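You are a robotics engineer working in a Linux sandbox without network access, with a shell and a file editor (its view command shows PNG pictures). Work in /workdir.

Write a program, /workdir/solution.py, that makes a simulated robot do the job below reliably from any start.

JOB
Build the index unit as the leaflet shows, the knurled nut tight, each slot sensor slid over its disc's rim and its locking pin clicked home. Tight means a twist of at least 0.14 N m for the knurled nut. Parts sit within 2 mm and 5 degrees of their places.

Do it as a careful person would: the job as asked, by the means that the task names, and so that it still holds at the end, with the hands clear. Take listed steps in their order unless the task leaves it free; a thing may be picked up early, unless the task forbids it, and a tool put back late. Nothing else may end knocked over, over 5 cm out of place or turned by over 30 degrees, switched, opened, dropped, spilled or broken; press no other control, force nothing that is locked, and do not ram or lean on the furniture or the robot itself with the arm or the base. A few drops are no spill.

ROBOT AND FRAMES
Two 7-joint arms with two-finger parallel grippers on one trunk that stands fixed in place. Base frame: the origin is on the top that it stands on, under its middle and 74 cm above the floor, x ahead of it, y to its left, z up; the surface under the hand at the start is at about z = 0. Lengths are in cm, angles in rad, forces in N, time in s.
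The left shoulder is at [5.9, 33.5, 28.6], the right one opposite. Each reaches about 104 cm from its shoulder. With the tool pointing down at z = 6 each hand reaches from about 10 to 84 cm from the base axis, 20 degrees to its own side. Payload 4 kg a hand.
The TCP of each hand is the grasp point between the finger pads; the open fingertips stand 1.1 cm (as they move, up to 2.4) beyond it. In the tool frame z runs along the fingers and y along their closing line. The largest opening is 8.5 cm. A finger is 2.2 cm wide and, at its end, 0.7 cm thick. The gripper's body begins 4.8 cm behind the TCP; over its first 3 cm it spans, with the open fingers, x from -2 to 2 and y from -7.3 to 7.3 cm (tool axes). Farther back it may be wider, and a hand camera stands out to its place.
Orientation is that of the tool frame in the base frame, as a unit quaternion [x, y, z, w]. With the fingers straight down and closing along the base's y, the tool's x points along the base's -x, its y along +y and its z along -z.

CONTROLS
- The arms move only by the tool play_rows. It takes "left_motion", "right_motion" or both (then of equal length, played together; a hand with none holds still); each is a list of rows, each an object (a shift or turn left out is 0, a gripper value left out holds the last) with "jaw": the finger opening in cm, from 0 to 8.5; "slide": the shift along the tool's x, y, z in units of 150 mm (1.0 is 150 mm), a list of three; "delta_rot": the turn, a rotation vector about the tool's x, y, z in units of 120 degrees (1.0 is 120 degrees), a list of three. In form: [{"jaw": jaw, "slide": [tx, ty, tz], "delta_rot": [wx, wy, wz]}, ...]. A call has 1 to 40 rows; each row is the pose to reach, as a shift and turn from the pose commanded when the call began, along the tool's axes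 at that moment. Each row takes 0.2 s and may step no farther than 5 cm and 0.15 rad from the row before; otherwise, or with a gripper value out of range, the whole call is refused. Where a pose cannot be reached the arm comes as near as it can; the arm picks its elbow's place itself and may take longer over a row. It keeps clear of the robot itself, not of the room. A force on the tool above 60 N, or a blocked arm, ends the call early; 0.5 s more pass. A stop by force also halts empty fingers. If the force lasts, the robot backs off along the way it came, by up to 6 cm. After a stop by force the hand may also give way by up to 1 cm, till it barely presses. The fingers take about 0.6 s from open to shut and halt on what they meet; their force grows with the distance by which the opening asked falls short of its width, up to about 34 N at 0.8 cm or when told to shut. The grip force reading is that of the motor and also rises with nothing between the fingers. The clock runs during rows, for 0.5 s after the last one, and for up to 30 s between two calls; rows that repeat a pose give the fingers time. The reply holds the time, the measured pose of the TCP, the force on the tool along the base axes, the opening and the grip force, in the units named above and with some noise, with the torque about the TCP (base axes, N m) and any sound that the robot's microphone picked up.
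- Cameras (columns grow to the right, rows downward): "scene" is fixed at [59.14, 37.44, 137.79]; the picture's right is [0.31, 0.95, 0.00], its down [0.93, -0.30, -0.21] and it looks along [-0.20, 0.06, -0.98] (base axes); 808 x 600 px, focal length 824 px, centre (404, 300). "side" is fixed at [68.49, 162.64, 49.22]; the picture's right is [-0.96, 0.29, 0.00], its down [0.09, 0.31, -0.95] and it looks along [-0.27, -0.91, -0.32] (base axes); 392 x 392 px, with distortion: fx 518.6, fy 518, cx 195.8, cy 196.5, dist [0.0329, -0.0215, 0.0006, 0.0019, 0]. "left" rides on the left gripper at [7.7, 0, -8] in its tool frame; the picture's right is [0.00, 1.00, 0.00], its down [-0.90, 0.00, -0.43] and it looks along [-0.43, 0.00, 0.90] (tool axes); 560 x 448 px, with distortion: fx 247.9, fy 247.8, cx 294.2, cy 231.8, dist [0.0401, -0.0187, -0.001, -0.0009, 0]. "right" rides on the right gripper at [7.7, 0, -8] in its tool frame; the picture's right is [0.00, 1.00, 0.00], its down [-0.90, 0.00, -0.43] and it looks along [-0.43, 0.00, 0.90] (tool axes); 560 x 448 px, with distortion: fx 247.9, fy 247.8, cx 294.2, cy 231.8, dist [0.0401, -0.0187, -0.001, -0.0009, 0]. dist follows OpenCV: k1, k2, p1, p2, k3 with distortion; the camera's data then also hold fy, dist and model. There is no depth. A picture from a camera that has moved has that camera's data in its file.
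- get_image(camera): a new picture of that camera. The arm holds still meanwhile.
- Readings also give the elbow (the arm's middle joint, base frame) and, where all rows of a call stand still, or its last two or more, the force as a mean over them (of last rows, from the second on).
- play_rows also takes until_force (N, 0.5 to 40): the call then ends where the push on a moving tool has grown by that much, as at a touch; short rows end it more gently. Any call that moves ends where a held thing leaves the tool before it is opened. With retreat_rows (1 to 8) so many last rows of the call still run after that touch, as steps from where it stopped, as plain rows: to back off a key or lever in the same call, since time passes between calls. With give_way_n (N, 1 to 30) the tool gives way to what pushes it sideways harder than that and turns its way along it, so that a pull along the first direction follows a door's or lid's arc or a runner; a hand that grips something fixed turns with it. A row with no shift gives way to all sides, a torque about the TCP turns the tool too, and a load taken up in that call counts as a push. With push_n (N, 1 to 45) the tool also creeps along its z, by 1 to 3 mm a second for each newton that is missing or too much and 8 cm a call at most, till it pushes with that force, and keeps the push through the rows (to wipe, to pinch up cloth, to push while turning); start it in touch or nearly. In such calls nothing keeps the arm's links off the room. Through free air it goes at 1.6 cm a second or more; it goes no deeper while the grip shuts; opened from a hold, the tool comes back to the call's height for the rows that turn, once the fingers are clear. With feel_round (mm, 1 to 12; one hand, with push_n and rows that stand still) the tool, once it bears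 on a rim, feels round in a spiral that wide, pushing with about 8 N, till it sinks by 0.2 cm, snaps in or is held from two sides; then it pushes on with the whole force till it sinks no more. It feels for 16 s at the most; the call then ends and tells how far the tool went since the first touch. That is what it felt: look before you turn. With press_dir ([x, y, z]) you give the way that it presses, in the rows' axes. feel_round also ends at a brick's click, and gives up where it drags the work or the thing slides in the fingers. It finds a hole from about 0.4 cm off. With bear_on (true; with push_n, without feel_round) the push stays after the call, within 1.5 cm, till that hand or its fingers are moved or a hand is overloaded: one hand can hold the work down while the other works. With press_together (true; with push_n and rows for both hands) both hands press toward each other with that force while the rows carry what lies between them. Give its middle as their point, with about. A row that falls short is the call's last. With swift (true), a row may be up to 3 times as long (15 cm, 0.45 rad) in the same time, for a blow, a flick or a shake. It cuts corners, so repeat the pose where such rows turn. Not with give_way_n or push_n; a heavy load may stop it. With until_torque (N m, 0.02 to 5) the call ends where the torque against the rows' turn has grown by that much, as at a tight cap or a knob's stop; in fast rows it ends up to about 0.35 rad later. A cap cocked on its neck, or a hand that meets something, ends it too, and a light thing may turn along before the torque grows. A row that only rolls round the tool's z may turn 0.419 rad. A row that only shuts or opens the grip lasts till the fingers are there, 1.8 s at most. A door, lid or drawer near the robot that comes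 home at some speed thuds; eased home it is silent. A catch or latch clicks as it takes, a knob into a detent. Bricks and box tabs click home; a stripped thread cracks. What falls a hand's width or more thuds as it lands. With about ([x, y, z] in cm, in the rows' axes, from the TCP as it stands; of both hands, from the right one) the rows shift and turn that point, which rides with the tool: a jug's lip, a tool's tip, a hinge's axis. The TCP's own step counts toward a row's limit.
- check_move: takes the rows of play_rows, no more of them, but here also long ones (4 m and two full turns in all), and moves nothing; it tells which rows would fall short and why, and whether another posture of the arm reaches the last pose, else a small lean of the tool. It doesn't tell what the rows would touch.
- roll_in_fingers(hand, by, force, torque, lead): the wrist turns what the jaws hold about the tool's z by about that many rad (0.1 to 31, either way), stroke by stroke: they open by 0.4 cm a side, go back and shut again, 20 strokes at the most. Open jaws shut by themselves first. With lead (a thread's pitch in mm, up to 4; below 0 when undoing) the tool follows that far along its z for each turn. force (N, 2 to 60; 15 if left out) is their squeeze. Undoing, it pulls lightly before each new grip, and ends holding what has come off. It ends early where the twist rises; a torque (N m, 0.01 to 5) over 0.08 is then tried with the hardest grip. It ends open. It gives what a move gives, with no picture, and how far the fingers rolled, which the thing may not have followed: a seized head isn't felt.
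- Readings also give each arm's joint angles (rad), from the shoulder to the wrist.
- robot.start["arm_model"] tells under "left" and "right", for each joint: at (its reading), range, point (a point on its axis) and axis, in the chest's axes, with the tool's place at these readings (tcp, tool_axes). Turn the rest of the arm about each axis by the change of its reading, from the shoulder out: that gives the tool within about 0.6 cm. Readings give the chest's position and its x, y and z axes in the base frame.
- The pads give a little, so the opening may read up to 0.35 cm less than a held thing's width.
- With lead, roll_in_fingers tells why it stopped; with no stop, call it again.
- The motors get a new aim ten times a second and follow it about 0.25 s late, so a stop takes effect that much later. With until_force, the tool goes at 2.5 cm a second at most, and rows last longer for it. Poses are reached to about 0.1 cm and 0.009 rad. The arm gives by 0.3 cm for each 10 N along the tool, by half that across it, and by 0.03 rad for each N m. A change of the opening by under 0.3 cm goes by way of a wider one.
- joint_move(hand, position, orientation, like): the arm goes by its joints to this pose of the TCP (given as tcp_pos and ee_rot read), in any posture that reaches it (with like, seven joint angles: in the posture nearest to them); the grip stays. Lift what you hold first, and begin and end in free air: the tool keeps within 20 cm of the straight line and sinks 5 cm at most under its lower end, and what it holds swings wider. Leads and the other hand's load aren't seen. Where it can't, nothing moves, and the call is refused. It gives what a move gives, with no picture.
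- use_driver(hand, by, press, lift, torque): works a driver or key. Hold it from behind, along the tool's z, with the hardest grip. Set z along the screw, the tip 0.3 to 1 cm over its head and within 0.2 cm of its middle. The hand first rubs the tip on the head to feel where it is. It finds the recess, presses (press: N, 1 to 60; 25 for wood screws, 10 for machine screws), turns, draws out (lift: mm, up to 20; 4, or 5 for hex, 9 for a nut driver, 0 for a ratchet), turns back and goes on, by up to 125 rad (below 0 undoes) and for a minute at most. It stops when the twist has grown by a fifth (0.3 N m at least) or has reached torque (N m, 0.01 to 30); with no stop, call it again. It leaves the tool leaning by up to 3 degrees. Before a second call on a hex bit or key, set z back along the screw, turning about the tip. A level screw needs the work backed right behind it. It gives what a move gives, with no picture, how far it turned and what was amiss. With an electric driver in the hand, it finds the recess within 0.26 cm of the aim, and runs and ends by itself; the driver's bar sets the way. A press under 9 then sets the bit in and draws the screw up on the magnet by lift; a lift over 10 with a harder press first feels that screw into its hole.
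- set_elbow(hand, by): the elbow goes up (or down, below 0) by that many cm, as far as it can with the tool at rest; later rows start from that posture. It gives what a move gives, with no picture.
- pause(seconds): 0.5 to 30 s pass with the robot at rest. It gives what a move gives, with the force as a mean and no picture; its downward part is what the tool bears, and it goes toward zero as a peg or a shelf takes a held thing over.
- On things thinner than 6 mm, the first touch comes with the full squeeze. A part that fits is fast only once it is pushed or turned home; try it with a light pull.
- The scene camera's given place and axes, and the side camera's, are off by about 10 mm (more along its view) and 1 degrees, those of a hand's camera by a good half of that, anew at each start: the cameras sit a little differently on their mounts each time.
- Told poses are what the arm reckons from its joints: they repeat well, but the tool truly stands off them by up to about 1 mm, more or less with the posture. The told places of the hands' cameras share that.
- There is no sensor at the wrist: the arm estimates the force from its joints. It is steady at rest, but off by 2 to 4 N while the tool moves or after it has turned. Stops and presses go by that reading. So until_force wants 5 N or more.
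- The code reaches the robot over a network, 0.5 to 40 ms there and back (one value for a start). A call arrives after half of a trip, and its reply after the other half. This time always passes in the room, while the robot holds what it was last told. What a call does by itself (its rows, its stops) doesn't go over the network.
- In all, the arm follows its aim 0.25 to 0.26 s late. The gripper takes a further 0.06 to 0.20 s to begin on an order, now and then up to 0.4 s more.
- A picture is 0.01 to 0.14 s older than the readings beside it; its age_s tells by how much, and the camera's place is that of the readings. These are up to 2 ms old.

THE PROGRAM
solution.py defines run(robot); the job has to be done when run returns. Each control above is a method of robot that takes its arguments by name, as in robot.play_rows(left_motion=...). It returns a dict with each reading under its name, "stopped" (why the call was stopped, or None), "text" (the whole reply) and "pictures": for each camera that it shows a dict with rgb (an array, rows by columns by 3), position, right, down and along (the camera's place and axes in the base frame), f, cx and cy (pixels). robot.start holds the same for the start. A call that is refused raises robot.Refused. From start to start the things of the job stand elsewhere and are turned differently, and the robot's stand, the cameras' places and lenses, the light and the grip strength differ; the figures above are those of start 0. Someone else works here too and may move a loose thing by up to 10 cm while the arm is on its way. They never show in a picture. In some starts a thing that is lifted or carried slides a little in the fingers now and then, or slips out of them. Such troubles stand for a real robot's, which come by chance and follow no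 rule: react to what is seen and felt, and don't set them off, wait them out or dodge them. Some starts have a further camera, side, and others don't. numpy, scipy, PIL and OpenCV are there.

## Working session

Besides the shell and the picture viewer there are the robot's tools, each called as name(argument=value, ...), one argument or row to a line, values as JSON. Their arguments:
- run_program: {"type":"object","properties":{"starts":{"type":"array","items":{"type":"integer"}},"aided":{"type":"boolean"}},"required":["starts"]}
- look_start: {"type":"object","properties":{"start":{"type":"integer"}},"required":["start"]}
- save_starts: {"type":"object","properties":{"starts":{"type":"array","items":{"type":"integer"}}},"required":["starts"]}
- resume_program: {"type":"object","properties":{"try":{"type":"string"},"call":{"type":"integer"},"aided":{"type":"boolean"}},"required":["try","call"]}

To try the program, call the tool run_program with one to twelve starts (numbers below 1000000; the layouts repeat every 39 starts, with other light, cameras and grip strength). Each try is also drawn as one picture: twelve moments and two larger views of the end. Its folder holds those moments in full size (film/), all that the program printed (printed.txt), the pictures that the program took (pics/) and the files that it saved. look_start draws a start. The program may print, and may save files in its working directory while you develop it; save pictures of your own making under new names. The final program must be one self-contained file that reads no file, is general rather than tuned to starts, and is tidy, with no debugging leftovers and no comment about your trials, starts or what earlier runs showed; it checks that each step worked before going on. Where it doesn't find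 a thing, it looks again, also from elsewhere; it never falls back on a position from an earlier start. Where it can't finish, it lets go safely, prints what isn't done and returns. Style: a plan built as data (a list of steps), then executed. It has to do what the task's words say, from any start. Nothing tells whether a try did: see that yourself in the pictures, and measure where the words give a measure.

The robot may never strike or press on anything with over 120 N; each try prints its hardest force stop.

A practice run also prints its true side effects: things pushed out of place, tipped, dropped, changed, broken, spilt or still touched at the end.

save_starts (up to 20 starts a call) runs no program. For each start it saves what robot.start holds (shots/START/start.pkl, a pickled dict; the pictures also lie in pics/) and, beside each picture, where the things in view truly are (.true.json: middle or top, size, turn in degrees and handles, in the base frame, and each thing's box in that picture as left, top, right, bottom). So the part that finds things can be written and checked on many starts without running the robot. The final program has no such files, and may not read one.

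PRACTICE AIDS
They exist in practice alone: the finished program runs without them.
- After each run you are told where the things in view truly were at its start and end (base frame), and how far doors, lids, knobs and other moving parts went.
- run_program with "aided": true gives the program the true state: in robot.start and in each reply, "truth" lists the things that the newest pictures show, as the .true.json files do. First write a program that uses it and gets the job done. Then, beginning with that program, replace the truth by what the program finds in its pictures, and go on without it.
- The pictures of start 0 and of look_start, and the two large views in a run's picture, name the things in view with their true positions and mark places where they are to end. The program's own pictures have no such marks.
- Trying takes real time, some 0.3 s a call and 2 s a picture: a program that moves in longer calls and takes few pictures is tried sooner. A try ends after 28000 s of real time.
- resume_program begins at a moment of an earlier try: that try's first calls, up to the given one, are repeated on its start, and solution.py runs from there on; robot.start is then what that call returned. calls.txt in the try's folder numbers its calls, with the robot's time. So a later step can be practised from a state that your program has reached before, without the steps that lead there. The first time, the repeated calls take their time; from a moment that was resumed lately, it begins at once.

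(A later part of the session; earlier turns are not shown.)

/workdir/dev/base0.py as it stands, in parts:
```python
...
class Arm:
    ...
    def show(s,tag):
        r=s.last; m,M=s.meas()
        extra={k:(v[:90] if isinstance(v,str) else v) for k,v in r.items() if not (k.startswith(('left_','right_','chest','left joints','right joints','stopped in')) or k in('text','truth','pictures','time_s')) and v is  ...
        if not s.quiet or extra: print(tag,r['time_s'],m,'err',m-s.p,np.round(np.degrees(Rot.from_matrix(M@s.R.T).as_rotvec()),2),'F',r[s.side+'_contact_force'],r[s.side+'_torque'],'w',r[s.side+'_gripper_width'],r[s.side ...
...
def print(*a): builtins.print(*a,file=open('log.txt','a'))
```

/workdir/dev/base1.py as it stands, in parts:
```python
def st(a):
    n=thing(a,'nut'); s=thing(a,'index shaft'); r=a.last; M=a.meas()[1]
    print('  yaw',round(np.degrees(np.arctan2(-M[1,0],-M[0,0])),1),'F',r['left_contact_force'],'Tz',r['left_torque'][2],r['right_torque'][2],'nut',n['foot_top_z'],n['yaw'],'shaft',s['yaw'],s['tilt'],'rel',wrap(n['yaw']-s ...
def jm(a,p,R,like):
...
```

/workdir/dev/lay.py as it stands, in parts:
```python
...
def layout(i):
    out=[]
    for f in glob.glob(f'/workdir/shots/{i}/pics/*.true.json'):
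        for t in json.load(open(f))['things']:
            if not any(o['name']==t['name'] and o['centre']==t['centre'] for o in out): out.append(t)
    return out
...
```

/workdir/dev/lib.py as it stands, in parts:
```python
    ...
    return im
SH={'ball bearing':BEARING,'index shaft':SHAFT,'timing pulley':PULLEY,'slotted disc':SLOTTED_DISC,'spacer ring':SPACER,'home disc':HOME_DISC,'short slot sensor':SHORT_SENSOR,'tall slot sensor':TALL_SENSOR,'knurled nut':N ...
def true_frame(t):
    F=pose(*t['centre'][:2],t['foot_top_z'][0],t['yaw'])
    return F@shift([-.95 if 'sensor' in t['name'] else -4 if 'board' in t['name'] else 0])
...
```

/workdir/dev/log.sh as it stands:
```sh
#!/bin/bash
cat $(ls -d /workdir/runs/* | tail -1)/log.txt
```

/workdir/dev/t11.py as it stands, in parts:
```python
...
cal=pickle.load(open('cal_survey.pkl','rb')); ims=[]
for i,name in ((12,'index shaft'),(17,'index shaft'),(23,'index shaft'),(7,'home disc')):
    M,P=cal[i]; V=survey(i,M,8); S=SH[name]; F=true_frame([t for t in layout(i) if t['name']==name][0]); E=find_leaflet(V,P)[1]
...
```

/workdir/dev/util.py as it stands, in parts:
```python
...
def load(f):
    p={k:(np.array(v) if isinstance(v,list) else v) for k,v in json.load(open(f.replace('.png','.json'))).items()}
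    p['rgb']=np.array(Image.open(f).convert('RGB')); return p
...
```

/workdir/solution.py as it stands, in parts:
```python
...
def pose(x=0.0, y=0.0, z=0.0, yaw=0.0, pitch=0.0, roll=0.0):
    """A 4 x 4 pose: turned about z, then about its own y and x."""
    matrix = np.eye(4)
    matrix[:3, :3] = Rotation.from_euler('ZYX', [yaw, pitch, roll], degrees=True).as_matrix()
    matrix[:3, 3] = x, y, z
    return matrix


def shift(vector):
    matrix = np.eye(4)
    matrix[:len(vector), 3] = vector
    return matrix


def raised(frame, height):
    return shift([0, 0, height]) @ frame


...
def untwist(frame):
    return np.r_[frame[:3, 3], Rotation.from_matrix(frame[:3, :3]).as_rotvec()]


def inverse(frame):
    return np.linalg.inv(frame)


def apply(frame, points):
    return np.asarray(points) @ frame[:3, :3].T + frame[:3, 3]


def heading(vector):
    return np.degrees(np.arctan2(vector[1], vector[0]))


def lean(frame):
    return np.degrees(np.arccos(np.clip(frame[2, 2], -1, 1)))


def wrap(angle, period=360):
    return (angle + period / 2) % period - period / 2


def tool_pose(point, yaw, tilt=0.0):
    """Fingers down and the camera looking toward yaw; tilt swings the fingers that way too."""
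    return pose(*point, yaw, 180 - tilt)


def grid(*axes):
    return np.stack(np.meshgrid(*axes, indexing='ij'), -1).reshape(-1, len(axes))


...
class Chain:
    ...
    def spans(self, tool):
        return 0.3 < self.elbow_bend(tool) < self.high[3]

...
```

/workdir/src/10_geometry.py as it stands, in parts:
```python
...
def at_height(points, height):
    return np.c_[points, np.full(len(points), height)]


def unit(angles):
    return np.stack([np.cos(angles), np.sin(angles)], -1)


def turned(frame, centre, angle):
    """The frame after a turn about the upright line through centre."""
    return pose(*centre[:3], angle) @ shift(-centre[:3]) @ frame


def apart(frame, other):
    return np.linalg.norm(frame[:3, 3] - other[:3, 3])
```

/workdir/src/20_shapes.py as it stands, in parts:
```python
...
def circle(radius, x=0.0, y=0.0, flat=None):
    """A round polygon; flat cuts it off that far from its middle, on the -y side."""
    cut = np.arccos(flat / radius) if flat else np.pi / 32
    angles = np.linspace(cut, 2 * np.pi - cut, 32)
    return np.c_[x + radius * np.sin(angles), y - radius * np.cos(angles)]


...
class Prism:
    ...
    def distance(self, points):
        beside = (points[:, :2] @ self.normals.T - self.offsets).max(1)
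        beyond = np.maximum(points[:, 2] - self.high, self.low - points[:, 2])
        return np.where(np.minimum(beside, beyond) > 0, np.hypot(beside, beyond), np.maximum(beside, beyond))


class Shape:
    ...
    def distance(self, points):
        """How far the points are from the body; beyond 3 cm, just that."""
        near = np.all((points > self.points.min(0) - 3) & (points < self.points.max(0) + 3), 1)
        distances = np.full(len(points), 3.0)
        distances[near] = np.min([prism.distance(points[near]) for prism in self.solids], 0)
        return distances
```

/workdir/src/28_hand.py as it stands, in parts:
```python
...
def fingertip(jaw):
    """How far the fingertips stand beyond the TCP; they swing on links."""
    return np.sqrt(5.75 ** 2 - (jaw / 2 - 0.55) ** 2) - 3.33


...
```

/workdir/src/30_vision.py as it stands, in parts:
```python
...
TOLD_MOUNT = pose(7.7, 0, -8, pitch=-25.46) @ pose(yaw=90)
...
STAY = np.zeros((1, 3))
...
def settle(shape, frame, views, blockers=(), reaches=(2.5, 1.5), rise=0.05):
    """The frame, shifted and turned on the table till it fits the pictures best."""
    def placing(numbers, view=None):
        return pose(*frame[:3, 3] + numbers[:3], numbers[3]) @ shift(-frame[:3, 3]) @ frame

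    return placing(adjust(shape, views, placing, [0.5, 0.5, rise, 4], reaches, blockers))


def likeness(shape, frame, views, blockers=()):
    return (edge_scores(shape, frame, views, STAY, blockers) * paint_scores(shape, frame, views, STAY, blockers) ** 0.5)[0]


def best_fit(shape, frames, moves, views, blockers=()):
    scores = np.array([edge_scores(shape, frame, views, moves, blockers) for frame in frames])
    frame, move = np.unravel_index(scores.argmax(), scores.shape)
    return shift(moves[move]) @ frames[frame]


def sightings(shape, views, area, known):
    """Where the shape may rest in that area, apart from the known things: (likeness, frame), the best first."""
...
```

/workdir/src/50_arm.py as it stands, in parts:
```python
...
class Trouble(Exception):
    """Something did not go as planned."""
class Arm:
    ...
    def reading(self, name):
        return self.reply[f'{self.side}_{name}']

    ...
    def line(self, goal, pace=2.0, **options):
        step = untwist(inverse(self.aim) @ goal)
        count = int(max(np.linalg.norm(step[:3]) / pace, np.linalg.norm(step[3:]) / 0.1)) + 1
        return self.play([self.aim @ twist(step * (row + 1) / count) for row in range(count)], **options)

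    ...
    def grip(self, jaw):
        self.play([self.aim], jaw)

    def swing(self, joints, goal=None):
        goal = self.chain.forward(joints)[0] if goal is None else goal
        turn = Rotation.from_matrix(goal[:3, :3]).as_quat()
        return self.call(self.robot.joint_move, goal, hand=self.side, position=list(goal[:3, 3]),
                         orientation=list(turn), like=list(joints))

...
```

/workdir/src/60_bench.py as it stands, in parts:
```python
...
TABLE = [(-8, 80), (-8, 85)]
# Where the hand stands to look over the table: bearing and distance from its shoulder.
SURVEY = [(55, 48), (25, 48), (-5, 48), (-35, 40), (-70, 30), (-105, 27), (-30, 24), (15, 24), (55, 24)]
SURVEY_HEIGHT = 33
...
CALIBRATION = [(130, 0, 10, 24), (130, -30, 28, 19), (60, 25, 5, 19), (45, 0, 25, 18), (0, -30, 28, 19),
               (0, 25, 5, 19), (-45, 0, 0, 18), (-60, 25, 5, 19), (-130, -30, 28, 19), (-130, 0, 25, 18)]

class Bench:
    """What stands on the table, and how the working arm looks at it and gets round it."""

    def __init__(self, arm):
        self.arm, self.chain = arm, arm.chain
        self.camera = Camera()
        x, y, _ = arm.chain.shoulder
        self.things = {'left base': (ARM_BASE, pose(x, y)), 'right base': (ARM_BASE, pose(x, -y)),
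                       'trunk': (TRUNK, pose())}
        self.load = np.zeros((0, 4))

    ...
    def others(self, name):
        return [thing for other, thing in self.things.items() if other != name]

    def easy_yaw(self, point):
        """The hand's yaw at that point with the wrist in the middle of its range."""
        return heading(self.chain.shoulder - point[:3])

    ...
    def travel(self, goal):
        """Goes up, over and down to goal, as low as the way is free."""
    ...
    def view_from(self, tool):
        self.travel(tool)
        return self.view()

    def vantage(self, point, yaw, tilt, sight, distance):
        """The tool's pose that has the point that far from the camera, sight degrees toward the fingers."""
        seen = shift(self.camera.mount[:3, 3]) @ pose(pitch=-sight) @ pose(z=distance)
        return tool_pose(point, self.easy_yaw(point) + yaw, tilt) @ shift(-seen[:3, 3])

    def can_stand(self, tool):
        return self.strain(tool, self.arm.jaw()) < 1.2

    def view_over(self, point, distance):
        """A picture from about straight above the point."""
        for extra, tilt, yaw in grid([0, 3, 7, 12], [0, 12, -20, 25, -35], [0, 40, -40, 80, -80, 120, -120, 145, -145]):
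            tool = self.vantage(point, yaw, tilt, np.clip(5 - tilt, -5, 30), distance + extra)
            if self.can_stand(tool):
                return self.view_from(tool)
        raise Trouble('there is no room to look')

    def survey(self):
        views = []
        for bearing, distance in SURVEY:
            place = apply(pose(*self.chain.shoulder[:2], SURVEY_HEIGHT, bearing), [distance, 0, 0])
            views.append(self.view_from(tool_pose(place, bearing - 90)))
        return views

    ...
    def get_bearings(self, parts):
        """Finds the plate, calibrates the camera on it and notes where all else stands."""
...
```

```bash
cd /workdir && cat > src/70_job.py <<'EOF'


# --------------------------------------------------------------------- job

class Part(NamedTuple):
    name: str
    shape: Shape
    kind: str  # round: fits at any turn; keyed: has a D bore; sliding: goes in along its channel
    seat: np.ndarray  # its place on the plate
    entry: float  # how far above its seat it may first meet something
    width: float  # across the grip
    grip: float  # the fingertips' height above its foot
    push: float = 9  # the force that seats it, N


PARTS = [
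    Part('bearing', BEARING, 'round', pose(z=1.7), 0.8, 3.2, 0.95, 12),
    Part('shaft', SHAFT, 'round', pose(z=1.8), 1.5, 1.15, 3.0),
    Part('pulley', PULLEY, 'keyed', pose(z=4.1), 5.9, 4.0, 0.3),
    Part('slotted disc', SLOTTED_DISC, 'keyed', pose(z=5.9), 4.1, 2.4, 0.33),
    Part('spacer', SPACER, 'round', pose(z=7.0), 3.0, 2.0, 0.2),
    Part('home disc', HOME_DISC, 'keyed', pose(z=8.0), 2.0, 2.4, 0.33),
    Part('nut', NUT, 'nut', pose(z=9.9), 0.1, 2.6, 0.35, 6),
    Part('short sensor', SHORT_SENSOR, 'sliding', pose(3.73, 0, 1.2), 0.3, 2.0, 3.4),
    Part('tall sensor', TALL_SENSOR, 'sliding', pose(-3.73, 0, 1.2, 180), 0.3, 2.0, 4.8),
    Part('first pin', PIN, 'round', pose(6.1, 0, 0.4), 1.8, 1.5, 2.1, 20),
    Part('second pin', PIN, 'round', pose(-6.1, 0, 0.4), 1.8, 1.5, 2.1, 20)]
PART = {part.name: part for part in PARTS}
# Colourful parts are found first, so that the plain ones are not taken for them.
FINDING_ORDER = sorted(PARTS, key=lambda part: (part.shape.painted[0].paint == 'steel', -part.width))

TILTS = [0, 12, -12, 22, -22, 32, -32, 45, -45, 55, -55]
PAD = 1.1  # half a finger's width
RUN_IN = 2.5  # how far behind its seat a sensor is set down
STROKE, PITCH, NUT_HOME, NUT_PRESS = 260, 0.125, 9.15, 41
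NUDGES = [(0, 0)] + [radius * unit(np.radians(angle)) for radius, step in ((0.1, 90), (0.2, 45), (0.32, 30))
                     for angle in range(0, 360, step)]


def slant(tool):
    return 180 - lean(tool)


def grasps(part, frame, tilt):
    """Tool poses with that tilt that grip the part; a fallen one is gripped so that it can be stood up."""
    corner = PAD * np.abs(unit(np.radians(tilt))).sum()
    upright, sliding = lean(frame) < 45, part.kind == 'sliding'
    point = apply(frame, [sliding * (0.55 if upright else -0.55), 0, part.grip + corner])
    if not upright:
        point[2] = apply(frame, part.shape.points)[:, 2].min() + 0.15 + corner
    first = heading(frame[:, 0 if upright else 2])
    return [tool_pose(point, first + yaw, tilt) @ pose(z=PAD - fingertip(part.width))
            for yaw in range(0, 360, 15 if upright and not sliding else 180)]


class Builder:
    """Does the steps of the job with the left arm."""

    def __init__(self, robot):
        self.arm, self.idle_arm = Arm(robot, 'left'), Arm(robot, 'right')
        self.bench = Bench(self.arm)
        self.hold = None  # the held part's pose in the tool's frame
        self.flat = 0.0  # the shaft's turn on the plate

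    def plate(self):
        return self.bench.frame('plate')

    def make_room(self):
        for arm, height in (self.arm, SURVEY_HEIGHT), (self.idle_arm, 40):
            arm.line(raised(arm.aim, height - arm.aim[2, 3]))
        at = self.idle_arm.chain.at
        if not self.idle_arm.swing(np.array([at[0], -0.3, 0, 1.7, 0, 1.74, at[6]])):
            raise Trouble('the idle arm did not get out of the way')

    def look_around(self):
        self.bench.get_bearings(FINDING_ORDER)

    # ---- finding a part

    def guesses(self, part):
        """Frames where the part may be: where it was last, then nearby, then anywhere."""
        bench = self.bench
        if part.name in bench.things:
            last = bench.frame(part.name)
            yield last
            views = [bench.view_over(last[:3, 3] * [1, 1, 0], 30, yaw) for yaw in (-90, 90)]
            for _, frame in sightings(part.shape, views, around(last, 16), bench.others(part.name))[:2]:
                yield frame
        for _, frame in sightings(part.shape, bench.survey(), TABLE, bench.others(part.name))[:5]:
            yield frame

    def locate(self, part):
        """Notes where the part is; gives the close view that shows it."""
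        for guess in self.guesses(part):
            middle = guess @ pose(z=part.shape.height / 2)
            view = self.bench.view_over(middle[:3, 3], 14 + part.shape.height / 2)
            for score, frame in sightings(part.shape, [view], around(middle, 6), self.bench.others(part.name))[:1]:
                if score > 0.25:
                    self.bench.things[part.name] = part.shape, frame
                    return view
        raise Trouble(f'the {part.name} was not found')

    # ---- choosing a grip

    def seats(self, part):
        seat = self.plate() @ part.seat
        if part.kind == 'keyed':
            return [seat @ pose(yaw=self.flat)]
        if part.kind == 'sliding':
            return [seat]
        return [seat @ pose(yaw=yaw) for yaw in range(0, 360, 15)]

    def seat_strain(self, part, seat, hold):
        tool = seat @ inverse(hold)
        if part.kind == 'nut':
            wound = wrap(heading(-tool[:, 0]) - self.bench.easy_yaw(seat[:, 3]))
            if slant(tool) > 5 or abs(wound - STROKE / 2) > 8:
                return np.inf
        strain = self.bench.strain(tool, part.width + 1, (0, 2, part.entry + 3))
        if part.kind == 'sliding':
            strain = max(strain, self.bench.strain(seat @ pose(RUN_IN) @ inverse(hold), part.width, (0, 3)))
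        return strain

    def rests(self, part):
        """Free places in front of the plate where a part can be stood up and gripped anew."""
        places = [self.plate() @ pose(x, y) for y, x in grid([-9, -13, -17], [-6, -12, 0, -18, 6, -24])]
        free = [place for place in places if self.arm.chain.spans(tool_pose(place[:3, 3], 0))
                and all(shape.distance(apply(inverse(frame) @ place, at_height(circle(2.5), 1))).min() > 2.5
                        for shape, frame in self.bench.others(part.name))]
        return [place @ pose(yaw=yaw) for place in free[:2] for yaw in range(0, 360, 30)]

    def rest_strain(self, part, place, hold):
        return self.bench.strain(place @ inverse(hold), part.width + 1, (0, 3))

    def choose(self, part, places, strain):
        """The easiest grip that takes the part to one of the places, and that place; or None."""
        frame = self.bench.frame(part.name)
        best, choice, known = np.inf, None, {}
        for tilt in TILTS:
            if choice and abs(tilt) > slant(choice[0]) + 13:
                break
            for grasp in grasps(part, frame, tilt):
                hold = inverse(grasp) @ frame
                picking = self.bench.strain(grasp, part.width + 1.4, (0, 2, 5, 12)) + slant(grasp) / 20
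                for place in places if picking < best else []:
                    tool = place @ inverse(hold)
                    key = tuple(tool.round(2).flat)
                    if key not in known:
                        known[key] = strain(part, place, hold) + slant(tool) / 20
                    if picking + known[key] < best:
                        best, choice = picking + known[key], (grasp, place)
        return choice

    # ---- handling

    def pick(self, part, grasp, first_view):
        arm, bench = self.arm, self.bench
        frame = bench.frame(part.name)
        arm.grip(part.width + 1.4)
        view = bench.view_from(raised(grasp, 2.5 + (lean(frame) < 45) * (part.shape.height - part.grip)))
        better = settle(part.shape, frame, [first_view, view], rise=0.3)
        if likeness(part.shape, better, [view]) < 0.2:
            raise Trouble(f'the {part.name} is no longer there')
        grasp = better @ inverse(frame) @ grasp
        if not arm.line(grasp, 0.5, until_force=10) and apart(arm.aim, grasp) > 0.3:
            raise Trouble(f'the fingers met something above the {part.name}')
        arm.grip(0)
        if abs(arm.jaw() - part.width) > 0.4:
            raise Trouble(f'the fingers missed the {part.name}')
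        self.hold = inverse(arm.tool()) @ better
        self.hold[1, 3] = (inverse(grasp) @ better)[1, 3]
        bench.load = at_height(apply(self.hold, part.shape.points), 0.3)
        del bench.things[part.name]

    def carry(self, part, place):
        """Brings the held part to just above the place, and sees how it sits in the fingers by now."""
        view = self.bench.view_from(raised(place, 1.5) @ inverse(self.hold))
        if abs(self.arm.jaw() - part.width) > 0.4:
            raise Trouble(f'the {part.name} slipped')
        self.hold = held_pose(part.shape, self.hold, view)

    def lower(self, place, height, force):
        """Lowers the held part from that height till it bears; tells how far above the place it stays."""
        tool = place @ inverse(self.hold)
        self.arm.line(raised(tool, height), 0.5)
        self.arm.line(raised(tool, -0.2 - force / 20), 0.15, until_force=force)
        return self.arm.tool()[2, 3] - tool[2, 3]

    def let_go(self, part):
        if self.hold is not None:
            self.bench.things[part.name] = part.shape, self.arm.tool() @ self.hold
        self.hold, self.bench.load = None, self.bench.load[:0]
        self.arm.line(self.arm.tool())
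        self.arm.grip(max(part.width, self.arm.jaw()) + 1)
        self.arm.line(raised(self.arm.aim, 2.5 + part.shape.height - part.grip), 1)

    def tries(self, part):
        """Small shifts and turns with which to feel for the way in."""
        if part.kind == 'sliding':
            return [pose(0, y) for y in (0, 0.08, -0.08, 0.16, -0.16, 0.24, -0.24)]
        turns = [side * angle for angle in range(12, 181, 12) for side in (1, -1)] * (part.kind == 'keyed')
        shifts, turns = [shift(nudge) for nudge in NUDGES], [pose(yaw=angle) for angle in turns]
        return shifts[:1] + turns[:2] + shifts[1:5] + turns[2:] + shifts[5:]

    def insert(self, part, seat):
        place = seat @ pose(RUN_IN * (part.kind == 'sliding'))
        self.carry(part, raised(place, part.entry))
        gap = part.entry
        for attempt in self.tries(part):
            if np.isinf(self.bench.strain(place @ attempt @ inverse(self.hold), part.width, [gap])):
                continue
            gap = self.lower(place @ attempt, gap + 0.3, part.push)
            if gap < 0.13:
                break
            self.arm.line(raised(self.arm.aim, 0.3))
        else:
            raise Trouble(f'the {part.name} did not go in')
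        if part.kind == 'keyed':
            self.flat += heading(attempt[:, 0])
        if part.kind == 'sliding':
            self.arm.line(shift(-seat[:3, 0] * (RUN_IN + 0.15)) @ self.arm.aim, 0.2, until_force=15)

    def offset(self, part, seat, view):
        """How far from its seat the picture shows the part, along the way that it goes in."""
        moves = np.outer(np.arange(-1, 1, 0.02), seat[:3, 0 if part.kind == 'sliding' else 2])
        frame = best_fit(part.shape, [seat], moves, [view], self.bench.others(part.name))
        if likeness(part.shape, frame, [view], self.bench.others(part.name)) < 0.15:
            raise Trouble(f'the {part.name} is not in its place')
        self.bench.things[part.name] = part.shape, frame
        return apart(frame, seat)

    # ---- the steps

    def fit(self, name):
        part = PART[name]
        for _ in range(3):
            view = self.locate(part)
            direct = self.choose(part, self.seats(part), self.seat_strain)
            choice = direct or self.choose(part, self.rests(part), self.rest_strain)
            if not choice:
                raise Trouble(f'the {name} cannot be gripped where it is')
            grasp, place = choice
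            try:
                self.pick(part, grasp, view)
                if direct:
                    self.insert(part, place)
                else:
                    self.carry(part, place)
                    self.lower(place, 0.6, 6)
            finally:
                self.let_go(part)
            if direct:
                if self.offset(part, place, self.bench.view()) > 0.25:
                    raise Trouble(f'the {name} is not home')
                return
        raise Trouble(f'no grip takes the {name} to its place')

    def find_flat(self):
        bench, seat = self.bench, self.plate() @ PART['shaft'].seat
        tools = [bench.vantage(apply(seat, [0, 0, 5]), yaw, 0, 28, 14) for yaw in (135, 45, -45, -135)]
        views = [bench.view_from(tool) for tool in tools if bench.can_stand(tool)]
        frame = best_fit(SHAFT, [seat @ pose(yaw=yaw) for yaw in range(0, 360, 2)], STAY, views)
        self.flat = heading((inverse(seat) @ frame)[:, 0])

    def over_nut(self, height, jaw, wound=STROKE / 2):
        """The tool's pose on the axis with the fingertips at that height above the plate's foot."""
        point = apply(self.plate(), [0, 0, height + fingertip(jaw)])
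        return tool_pose(point, self.bench.easy_yaw(point) + wound)

    def turn_nut(self, height, angle, push):
        """One stroke with the fingers round the nut, whose foot is at that height."""
        arm, nut = self.arm, PART['nut']
        start = self.over_nut(height + nut.grip, nut.width, -angle / 2)
        self.bench.travel(raised(start, 3))
        arm.line(start, 1)
        arm.grip(0)
        arm.line(raised(start, -push / 20))
        arm.turn(start[:, 3], angle, -PITCH * angle / 360 * (push > 0))
        arm.line(raised(arm.aim, push / 20))
        arm.grip(nut.width + 1)
        arm.line(raised(arm.aim, 3))

    def run_nut_down(self):
        """The push keeps the shaft from turning along."""
        seat = self.plate() @ pose(z=NUT_HOME)
        for _ in range(16):
            left = self.offset(PART['nut'], seat, self.bench.view())
            self.turn_nut(NUT_HOME + left, -STROKE, 8)
            if left < 0.07:
                return
        raise Trouble('the nut does not run down its thread')

    def tighten_nut(self):
        """Pressing on the nut brakes the shaft in its bearing, while the fingertips turn the nut."""
        arm, top = self.arm, self.over_nut(NUT_HOME + NUT.height, 1.45)
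        self.bench.travel(raised(top, 2))
        arm.grip(1.45)
        arm.line(raised(top, 0.3))
        idle, depth, turn, firm = arm.reading('contact_force')[2], 1.0, 0, False
        sideways = np.zeros(2)
        while turn < 150:
            for _ in range(4):
                arm.line(shift(sideways) @ raised(turned(top, top[:, 3], -turn), -depth), 0.25)
                missing = NUT_PRESS + idle - arm.reading('contact_force')[2]
                sideways = np.clip(sideways + (top - arm.tool())[:2, 3], -0.6, 0.6)
                if abs(missing) < 2:
                    break
                depth = min(depth + missing / 25, 2.8)
            firm = not arm.turn((shift(sideways) @ top)[:, 3], -50, pace=4, **{} if firm else {'until_torque': 0.15}) or firm
            turn += 50
        arm.line(raised(turned(top, top[:, 3], -turn), 2), 0.3)
        arm.grip(PART['nut'].width + 1)
        if not firm:
            raise Trouble('the nut did not resist')

    def aim_notch(self):
        seat = self.plate() @ PART['home disc'].seat
        for _ in range(4):
            view = self.bench.view_over(seat[:3, 3], 15)
            frame = best_fit(HOME_DISC, [seat @ pose(yaw=yaw) for yaw in range(360)], STAY, [view])
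            error = heading((inverse(seat) @ frame)[:, 0])
            if abs(error) < 2.5:
                return
            self.turn_nut(NUT_HOME, -error, 0)
        raise Trouble('the notch does not face the stripe')


PLAN = [
    ('make room', Builder.make_room),
    ('find the parts', Builder.look_around),
    ('put the bearing into its housing', Builder.fit, 'bearing'),
    ('put the shaft into the bearing', Builder.fit, 'shaft'),
    ("find the shaft's flat", Builder.find_flat),
    ('put the pulley on the shaft', Builder.fit, 'pulley'),
    ('put the slotted disc on the shaft', Builder.fit, 'slotted disc'),
    ('put the spacer on the shaft', Builder.fit, 'spacer'),
    ('put the home disc on the shaft', Builder.fit, 'home disc'),
    ('set the nut on the thread', Builder.fit, 'nut'),
    ('run the nut down', Builder.run_nut_down),
    ('tighten the nut', Builder.tighten_nut),
    ('turn the notch toward the stripe', Builder.aim_notch),
    ('slide the short sensor in', Builder.fit, 'short sensor'),
    ('slide the tall sensor in', Builder.fit, 'tall sensor'),
    ('pin the short sensor', Builder.fit, 'first pin'),
    ('pin the tall sensor', Builder.fit, 'second pin')]


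def carry_out(builder, step, arguments, attempts=5):
    """Tries a step till it works; gives the last trouble if it never does."""
    for _ in range(attempts):
        try:
            return step(builder, *arguments)
        except Trouble as trouble:
            last = trouble
    return last


def run(robot):
    builder = Builder(robot)
    for number, (_, step, *arguments) in enumerate(PLAN):
        trouble = carry_out(builder, step, arguments)
        if trouble:
            print(f'Stopped, since {trouble}. Not done:', '; '.join(title for title, *_ in PLAN[number:]))
            return
    print('The index unit is built.')
EOF
python3 - <<'EOF'
s=open('/workdir/src/70_job.py').read()
s=s.replace("""        if part.kind == 'sliding':
            self.arm.line(shift(-seat""","""        if part.kind == 'nut':
            self.arm.line(raised(self.arm.aim, -0.4))
            self.arm.turn(self.arm.aim[:, 3], -STROKE, PITCH * STROKE / 360)
        if part.kind == 'sliding':
            self.arm.line(shift(-seat""").replace("self.arm.turn(self.arm.aim[:, 3], -STROKE","self.arm.turn(seat[:, 3], -STROKE")
open('/workdir/src/70_job.py','w').write(s)
s=open('/workdir/src/60_bench.py').read()
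s=s.replace('''    def view_over(self, point, distance):''','''    def view_over(self, point, distance, wanted_yaw=0):''')
s=s.replace('''        for extra, tilt, yaw in grid([0, 3, 7, 12], [0, 12, -20, 25, -35], [0, 40, -40, 80, -80, 120, -120, 145, -145]):''','''        yaws = sorted(range(-150, 151, 30), key=lambda yaw: abs(yaw - wanted_yaw))
        for extra, tilt, yaw in grid([0, 3, 7, 12], [0, 12, -20, 25, -35], yaws):''')
s=s.replace("return self.strain(tool, self.arm.jaw()) < 1.2","return all(self.strain(tool, jaw, (0, 3, 8)) < 1.2 for jaw in (2.5, 5.4, self.arm.jaw()))")
s=s.replace('''

class Bench:''','''

def around(frame, reach):
    return [(middle - reach, middle + reach) for middle in frame[:2, 3]]


class Bench:''')
open('/workdir/src/60_bench.py','w').write(s)
s=open('/workdir/src/30_vision.py').read()
s+='''

def held_pose(shape, hold, view):
    return hold
'''
open('/workdir/src/30_vision.py','w').write(s)
EOF
cat > dev/wrap.py <<'EOF'


# ======================= development wrapper (not part of the final program)
import pickle, time, traceback, builtins
np.set_printoptions(suppress=True,precision=2,linewidth=220)
DEV=dict(truth=None,views=[],n=0,b=None,step='')
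def log(*a): builtins.print(*a,file=open('log.txt','a'))
NAMES={'bearing':'ball bearing','shaft':'index shaft','pulley':'timing pulley','spacer':'spacer ring','nut':'knurled nut','short sensor':'short slot sensor','tall sensor':'tall slot sensor','first pin':'locking pin','second pin':'locking pin'}
def tr(name,near=None):
    c=[t for t in DEV['truth'] or [] if t['name']==NAMES.get(name,name)]
    if not c: return None
    return min(c,key=lambda t:0 if near is None else np.linalg.norm(np.array(t['centre'][:2])-near[:2]))
def ts(name,near=None):
    t=tr(name,near); return '' if t is None else f"TRUE {t['centre']} y{t['yaw']} t{t['tilt']} z{t['foot_top_z'][0]}"
def fs(F): return f"{F[:3,3]} y{heading(F[:,0]):.1f} l{lean(F):.1f}"
def tf(F): return f"{F[:3,3]} y{heading(F[:,1])-90:.0f} t{np.degrees(np.arcsin(-F[2,0])):.0f}"
_call=Arm.call
def call(self,control,goal,**k):
    DEV['n']+=1
    try: return _call(self,control,goal,**k)
    finally:
        r=self.reply; DEV['truth']=r.get('truth') or DEV['truth']
        rows=k.get(self.side+'_motion'); o={a:b for a,b in k.items() if a.startswith('until')}
        if rows and 'jaw' in rows[0]: o['jaw']=round(rows[0]['jaw'],2)
        b=DEV['b']; nm=DEV.get('part')
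        log('   .',DEV['n'],r['time_s'],'rows' if rows else 'swing',o or '',tf(goal),'err',(self.tool()-goal)[:3,3],'F',self.reading('contact_force'),self.reading('torque')[2],'w',self.jaw(),(r['stopped'] or '')[:40],r.get('heard') or '',ts(nm,goal[:3,3]) if nm else '')
Arm.call=call
_view=Arm.view
class Spy:
    def __init__(s,r): s.r=r
    def __getattr__(s,k): return getattr(s.r,k)
    def get_image(s,**k):
        g=s.r.get_image(**k); DEV['truth']=g.get('truth') or DEV['truth']; return g
def view(self,camera):
    DEV['n']+=1; v=_view(self,camera); b=DEV['b']
    who=[f.name for f in traceback.extract_stack() if f.name in vars(Builder) or f.name in('survey','get_bearings')]
    DEV['views'].append(dict(n=DEV['n'],who=who,part=DEV.get('part'),pic={k:x for k,x in v.picture.items() if k!='rgb'},png=cv2.imencode('.png',v.picture['rgb'])[1],tool=v.tool,jaw=v.jaw,cam=tuple(camera),truth=DEV['truth'],hold=b.hold,flat=b.flat,things={k:f for k,(s,f) in b.bench.things.items()}))
    log('   . view',len(DEV['views'])-1,'call',DEV['n'],who[-1]); return v
Arm.view=view
def trace(cls,name,show):
    f=getattr(cls,name) if cls else globals()[name]
    def g(*a,**k):
        t=time.time(); r=f(*a,**k)
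        try: log(' ',name,show(r,*a),f'({time.time()-t:.0f}s)')
        except Exception as e: log(' ',name,'??',e)
        return r
    setattr(cls,name,g) if cls else globals().__setitem__(name,g)
trace(None,'calibrate',lambda r,*a:f"{len(a[0])} {untwist(inverse(TOLD_MOUNT)@r[0].mount)*[1,1,1,57,57,57]} {r[0].gains} {fs(r[1])}")
trace(None,'sightings',lambda r,*a:str([k for k,v in globals().items() if v is a[0]][0])+' '+' | '.join(f'{s:.2f} {fs(F)}' for s,F in r[:2]))
trace(Builder,'locate',lambda r,b,p:fs(b.bench.frame(p.name))+' '+ts(p.name,b.bench.frame(p.name)[:3,3]))
trace(Builder,'choose',lambda r,b,p,*a:r and f"{tf(r[0])} -> {tf(r[1]@inverse(b.bench.frame(p.name))@r[0])}")
trace(Builder,'pick',lambda r,b,p,*a:f"hold {b.hold[:3,3]}")
trace(None,'held_pose',lambda r,s,h,*a:f"{(r-h)[:3,3]} {np.degrees(untwist(r@inverse(h))[3:])}")
trace(Builder,'lower',lambda r,b,*a:f"gap {r:.2f}")
trace(Builder,'offset',lambda r,b,p,seat,v:f"{(b.bench.frame(p.name)-seat)[:3,3]} like {likeness(p.shape,b.bench.frame(p.name),[v],b.bench.others(p.name)):.2f} "+ts(p.name,seat[:3,3]))
_carry_out=carry_out
def carry_out(builder,step,arguments):
    DEV['b']=builder; DEV['part']=arguments[0] if arguments else 'nut' if 'nut' in step.__name__ else None
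    def s(b,*a):
        log('STEP',step.__name__,*a,'call',DEV['n'],f"real {time.time()-DEV['t0']:.0f}")
        try:
            step(b,*a)
            if step.__name__=='find_flat':
                t=tr('shaft'); log('  flat',b.flat,t and wrap(t['yaw']-heading(b.plate()[:,0])))
                if t and CHEAT_FLAT: b.flat=wrap(t['yaw']-heading(b.plate()[:,0]))
        except Trouble as e: log('  TROUBLE',e); raise
    r=_carry_out(builder,s,arguments)
    if STOP_AFTER in (step.__name__,*arguments): raise KeyboardInterrupt
    return r
_run=run
def run(robot):
    DEV['t0']=time.time()
    try: _run(Spy(robot))
    except KeyboardInterrupt: pass
    except Exception: log(traceback.format_exc()); print('EXC')
    finally: log('END',DEV['n'],f"real {time.time()-DEV['t0']:.0f}"); pickle.dump(DEV['views'],open('views.pkl','wb'))
CHEAT_FLAT=False; STOP_AFTER=None
EOF
cat > dev/build.sh <<'EOF'
#!/bin/bash
# build.sh final | build.sh "python settings"
cd /workdir
if [ "$1" = final ]; then cat src/*.py > solution.py; else (cat src/*.py dev/wrap.py; echo "$1") > solution.py; fi
python3 -c "import solution" && wc -l solution.py; rm -rf __pycache__
EOF
chmod +x dev/build.sh; dev/build.sh "CHEAT_FLAT=True"
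```

```text
1238 solution.py
```

run_program(
  starts=[12],
  aided=true,
)

```text
start 12: the program ran to its end; ended at 79 s after 57 calls; force stops 0; side effects: none; picture: runs/026_start12/film.png
truly, at the start (base frame, cm): ball bearing middle [34.9, 55.8, 0.8], turned 41.0 degrees; index shaft middle [43.6, 32.1, 4.1], turned -143.0 degrees; timing pulley middle [40.3, 64.1, 0.9], turned 164.0 degrees; slotted disc middle [50.8, 38.4, 0.6], turned 39.0 degrees; spacer ring middle [27.6, 44.2, 0.5], turned 37.0 degrees; home disc middle [54.4, 63.8, 0.6], turned -163.0 degrees; short slot sensor middle [35.5, 4.5, 2.8], turned -105.0 degrees; tall slot sensor middle [14.8, 40.3, 3.9], turned -36.0 degrees; knurled nut middle [44.3, 71.6, 0.7], turned 128.0 degrees; locking pin middle [13.6, 26.3, 1.8], turned 27.0 degrees; locking pin middle [27.1, 27.0, 1.8], turned 75.0 degrees; shaft board middle [32.2, 22.3, 1.1], turned -135.0 degrees; index unit leaflet middle [59.9, 24.1, 13.3], turned -128.0 degrees
truly, at the end (base frame, cm): ball bearing middle [34.9, 55.8, 0.8], turned 41.0 degrees; index shaft middle [43.6, 32.1, 4.1], turned -143.0 degrees; timing pulley middle [40.3, 64.1, 0.9], turned 164.0 degrees; slotted disc middle [50.8, 38.4, 0.6], turned 39.0 degrees; spacer ring middle [27.6, 44.2, 0.5], turned 37.0 degrees; home disc middle [54.4, 63.8, 0.6], turned -163.0 degrees; short slot sensor middle [35.5, 4.5, 2.8], turned -105.0 degrees; tall slot sensor middle [14.8, 40.3, 3.9], turned -36.0 degrees; knurled nut middle [44.3, 71.6, 0.7], turned 128.0 degrees; locking pin middle [13.6, 26.3, 1.8], turned 27.0 degrees; locking pin middle [27.1, 27.0, 1.8], turned 75.0 degrees; shaft board middle [32.2, 22.3,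 1.1], turned -135.0 degrees
Stopped, since there is no free way. Not done: find the parts; put the bearing into its housing; put the shaft into the bearing; find the shaft's flat; put the pulley on the shaft; put the slotted disc on the shaft; put the spacer on the shaft; put the home disc on the shaft; set the nut on the thread; run the nut down; tighten the nut; turn the notch toward the stripe; slide the short sensor in; slide the tall sensor in; pin the short sensor; pin the tall sensor
```

```bash
cd /workdir && dev/log.sh | head -32
```

```text
STEP make_room call 0 real 0
   . 1 1.4 rows  [41.85 61.41 33.  ] y-0 t-0 err [ 0.   -0.01  0.08] F [-1.5, 0.4, 0.9] -0.02 w 8.52   
   . 2 2.5 rows  [37.56  1.45 40.  ] y0 t-0 err [-0.02  0.02  0.01] F [-0.1, 1.4, -1.3] -0.16 w 8.52   
   . 3 4.9 swing  [ 18.11 -18.87  43.16] y3 t0 err [ 0.01 -0.01 -0.  ] F [0.0, 1.7, 0.8] 0.04 w 8.52   
STEP look_around call 3 real 3
   . 4 8.0 swing  [33.54 72.33 33.  ] y-35 t0 err [-0.07  0.   -0.01] F [1.3, -1.8, -0.4] 0.14 w 8.52   
   . view 0 call 5 survey
   . 6 10.2 swing  [49.51 53.3  33.  ] y-65 t0 err [ 0.07 -0.02  0.05] F [-1.1, -2.5, 0.0] 0.21 w 8.52   
   . view 1 call 7 survey
   . 8 12.4 swing  [53.83 28.83 33.  ] y-95 t0 err [-0.06 -0.04  0.02] F [0.6, -2.9, -0.4] 0.23 w 8.52   
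   . view 2 call 9 survey
   . 10 14.5 swing  [38.78 10.07 33.  ] y-125 t0 err [-0.06  0.02  0.01] F [-0.4, -2.4, -0.6] 0.29 w 8.52   
   . view 3 call 11 survey
   . 12 16.8 swing  [16.27  4.82 33.  ] y-160 t0 err [-0.08 -0.03  0.04] F [-0.1, -2.6, 1.0] 0.3 w 8.52   
   . view 4 call 13 survey
  TROUBLE there is no free way
STEP look_around call 13 real 15
   . 14 20.0 swing  [44.91 27.89 33.92] y-97 t-0 err [-0.02 -0.   -0.01] F [-2.0, -1.8, -0.4] 0.21 w 8.52   
   . 15 23.5 swing  [33.54 72.33 33.  ] y-35 t0 err [ 0.02 -0.01 -0.01] F [0.0, -1.7, -0.1] 0.14 w 8.52   
   . view 5 call 16 survey
   . 17 25.7 swing  [49.51 53.3  33.  ] y-65 t0 err [ 0.01 -0.06  0.01] F [-0.3, -2.9, 0.9] 0.21 w 8.52   
   . view 6 call 18 survey
   . 19 27.8 swing  [53.83 28.83 33.  ] y-95 t0 err [-0.01 -0.03 -0.02] F [-0.7, 0.4, 1.4] 0.33 w 8.52   
   . view 7 call 20 survey
   . 21 30.0 swing  [38.78 10.07 33.  ] y-125 t0 err [-0.05 -0.01  0.01] F [-0.1, -1.3, -1.2] 0.39 w 8.52   
   . view 8 call 22 survey
   . 23 32.2 swing  [16.27  4.82 33.  ] y-160 t0 err [-0.05 -0.04 -0.02] F [-0.7, -3.0, 0.1] 0.24 w 8.52   
   . view 9 call 24 survey
  TROUBLE there is no free way
STEP look_around call 24 real 30
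   . 25 35.9 swing  [44.91 27.89 33.92] y-97 t-0 err [ 0.02  0.03 -0.04] F [-0.3, -2.7, -0.5] 0.29 w 8.52   
   . 26 39.4 swing  [33.54 72.33 33.  ] y-35 t0 err [-0.02  0.01  0.01] F [-0.2, -2.8, -0.3] 0.18 w 8.52   
```

```bash
cd /workdir && sed -i 's/(-105, 27)/(-115, 23)/' src/60_bench.py && cat > dev/mock.py <<'EOF'
from lib import *
import lib
NAMES={'bearing':'ball bearing','shaft':'index shaft','pulley':'timing pulley','spacer':'spacer ring','nut':'knurled nut','short sensor':'short slot sensor','tall sensor':'tall slot sensor','first pin':'locking pin','second pin':'locking pin'}
class R:
    Refused=KeyError
    def __init__(s,i): s.start=pickle.load(open(f'/workdir/shots/{i}/start.pkl','rb')); s.n=0
    def play_rows(s): pass
    joint_move=play_rows
def call(self,control,goal,**k):
    self.aim=goal; self.robot.n+=1; self.reply=dict(self.reply); return True
Arm.call=call; Arm.view=lambda *a:None
def grip(self,j): self.reply['left_gripper_width']=j
Arm.grip=grip
def tl(F): return int(round(np.degrees(np.arcsin(-F[2,0]))))
def world(i):
    b=Builder(R(i)); B=b.bench; L=layout(i); g=lambda n:[t for t in L if t['name']==n]
    b.make_room(); B.survey()
    bd=g('shaft board')[0]; P=pose(36,33.2,0,-135) if i in(26,35) else pose(bd['centre'][0]+10.9,bd['centre'][1]+18,0,-135)
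    lf=(g('index unit leaflet')+[dict(centre=[62,26],yaw=-135)])[0]
    B.things.update(plate=(PLATE,P),leaflet=(EASEL,pose(*lf['centre'][:2],0,lf['yaw'])@pose(0,-9.65,.4,roll=60)))
    n=len([B.view_from(t) for t in [B.vantage(P[:3,3],*l) for l in CALIBRATION] if B.can_stand(t)])
    B.things['board']=BOARD,true_frame(bd)@pose(-.4)
    for p in PARTS:
        ts=g(NAMES.get(p.name,p.name))
        if len(ts)<=(p.name=='second pin'): continue
        t=ts[p.name=='second pin']; F=true_frame(t)
        if t['tilt']>45: F=pose(*t['centre'][:2],0,t['yaw']+90)@pose(-1.8,0,.66,pitch=88)
        B.things[p.name]=p.shape,F
    return b,n
def one(b,p):
    B=b.bench; o=''
    for rep in range(3):
        F=B.frame(p.name); B.view_over(apply(F,[0,0,p.shape.height/2]),14+p.shape.height/2)
        d=b.choose(p,b.seats(p),b.seat_strain); c=d or b.choose(p,b.rests(p),b.rest_strain)
        if not c: raise Trouble(o+'NOGRIP')
        g,pl=c; hold=inverse(g)@F; b.arm.grip(p.width+1.4); o+=f"{tl(g)}"+('' if d else 'R')
        B.travel(raised(g,2.5+(lean(F)<45)*(p.shape.height-p.grip))); b.arm.aim=g; b.arm.grip(p.width); del B.things[p.name]
        B.load=at_height(apply(hold,p.shape.points),.3)
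        B.travel(raised(pl@pose(RUN_IN*(bool(d) and p.kind=='sliding')),1.5+p.entry*bool(d))@inverse(hold))
        B.load=B.load[:0]; B.things[p.name]=p.shape,raised(pl,-.75*(bool(d) and p.kind=='nut')); b.arm.grip(p.width+1); b.arm.aim=raised(pl@inverse(hold),2.5+p.shape.height-p.grip)
        if d: return o
    raise Trouble(o+'LOOP')
if __name__=='__main__':
  for i in map(int,sys.argv[1:]):
    t0=time.time(); b,n=world(i); out=[]
    for p in PARTS:
        if p.name not in b.bench.things: out.append('?'); b.bench.things[p.name]=p.shape,b.plate()@p.seat; continue
        if p.name=='pulley': b.flat=(i*77)%360
        try: out.append(one(b,p))
        except Trouble as e: out.append(f'[{p.name}:{e}]'); b.bench.load=b.bench.load[:0]; b.bench.things[p.name]=p.shape,b.plate()@p.seat; b.arm.aim=tool_pose([40,45,30],180)
    print(i,f'c{n}',*out,f'{time.time()-t0:.0f}s',flush=True)
EOF
cat > dev/all.sh <<'EOF'
#!/bin/bash
export OMP_NUM_THREADS=1 OPENBLAS_NUM_THREADS=1
cd /workdir/dev
python3 $1 $(seq 0 19) > /tmp/a.txt 2>&1 & python3 $1 $(seq 20 38) > /tmp/b.txt 2>&1; wait; cat /tmp/a.txt /tmp/b.txt
EOF
chmod +x dev/all.sh; cd dev; OMP_NUM_THREADS=1 python3 -m cProfile -s cumtime mock.py 12 7 2>&1 | head -30
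```

```text
         867473 function calls (850709 primitive calls) in 0.642 seconds

   Ordered by: cumulative time

   ncalls  tottime  percall  cumtime  percall filename:lineno(function)
       72    0.002    0.000    1.001    0.014 __init__.py:1(<module>)
    535/1    0.003    0.000    0.642    0.642 {built-in method builtins.exec}
        1    0.000    0.000    0.642    0.642 mock.py:1(<module>)
    648/1    0.002    0.000    0.401    0.401 <frozen importlib._bootstrap>:1349(_find_and_load)
    646/1    0.002    0.000    0.401    0.401 <frozen importlib._bootstrap>:1304(_find_and_load_unlocked)
    618/1    0.001    0.000    0.401    0.401 <frozen importlib._bootstrap>:911(_load_unlocked)
    505/1    0.001    0.000    0.401    0.401 <frozen importlib._bootstrap_external>:1017(exec_module)
   1526/3    0.001    0.000    0.401    0.134 <frozen importlib._bootstrap>:480(_call_with_frames_removed)
        1    0.000    0.000    0.401    0.401 lib.py:1(<module>)
        1    0.000    0.000    0.345    0.345 10_geometry.py:1(<module>)
        1    0.000    0.000    0.241    0.241 mock.py:15(world)
        1    0.000    0.000    0.235    0.235 60_bench.py:98(survey)
        6    0.000    0.000    0.235    0.039 60_bench.py:77(view_from)
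        6    0.000    0.000    0.235    0.039 60_bench.py:55(travel)
  510/101    0.000    0.000    0.211    0.002 {built-in method builtins.__import__}
  509/229    0.001    0.000    0.207    0.001 <frozen importlib._bootstrap>:1398(_handle_fromlist)
       66    0.000    0.000    0.188    0.003 {built-in method builtins.all}
      297    0.001    0.000    0.187    0.001 60_bench.py:65(<genexpr>)
        1    0.000    0.000    0.185    0.185 _optimize.py:1(<module>)
    91/59    0.000    0.000    0.148    0.003 <frozen importlib._bootstrap_external>:1323(exec_module)
    91/59    0.012    0.000    0.147    0.002 {built-in method _imp.exec_dynamic}
      275    0.005    0.000    0.120    0.000 60_bench.py:39(crowding)
      408    0.018    0.000    0.099    0.000 40_chain.py:26(forward)
9080/8348    0.002    0.000    0.096    0.000 {built-in method builtins.hasattr}
        2    0.000    0.000    0.096    0.048 _util.py:1(<module>)
```

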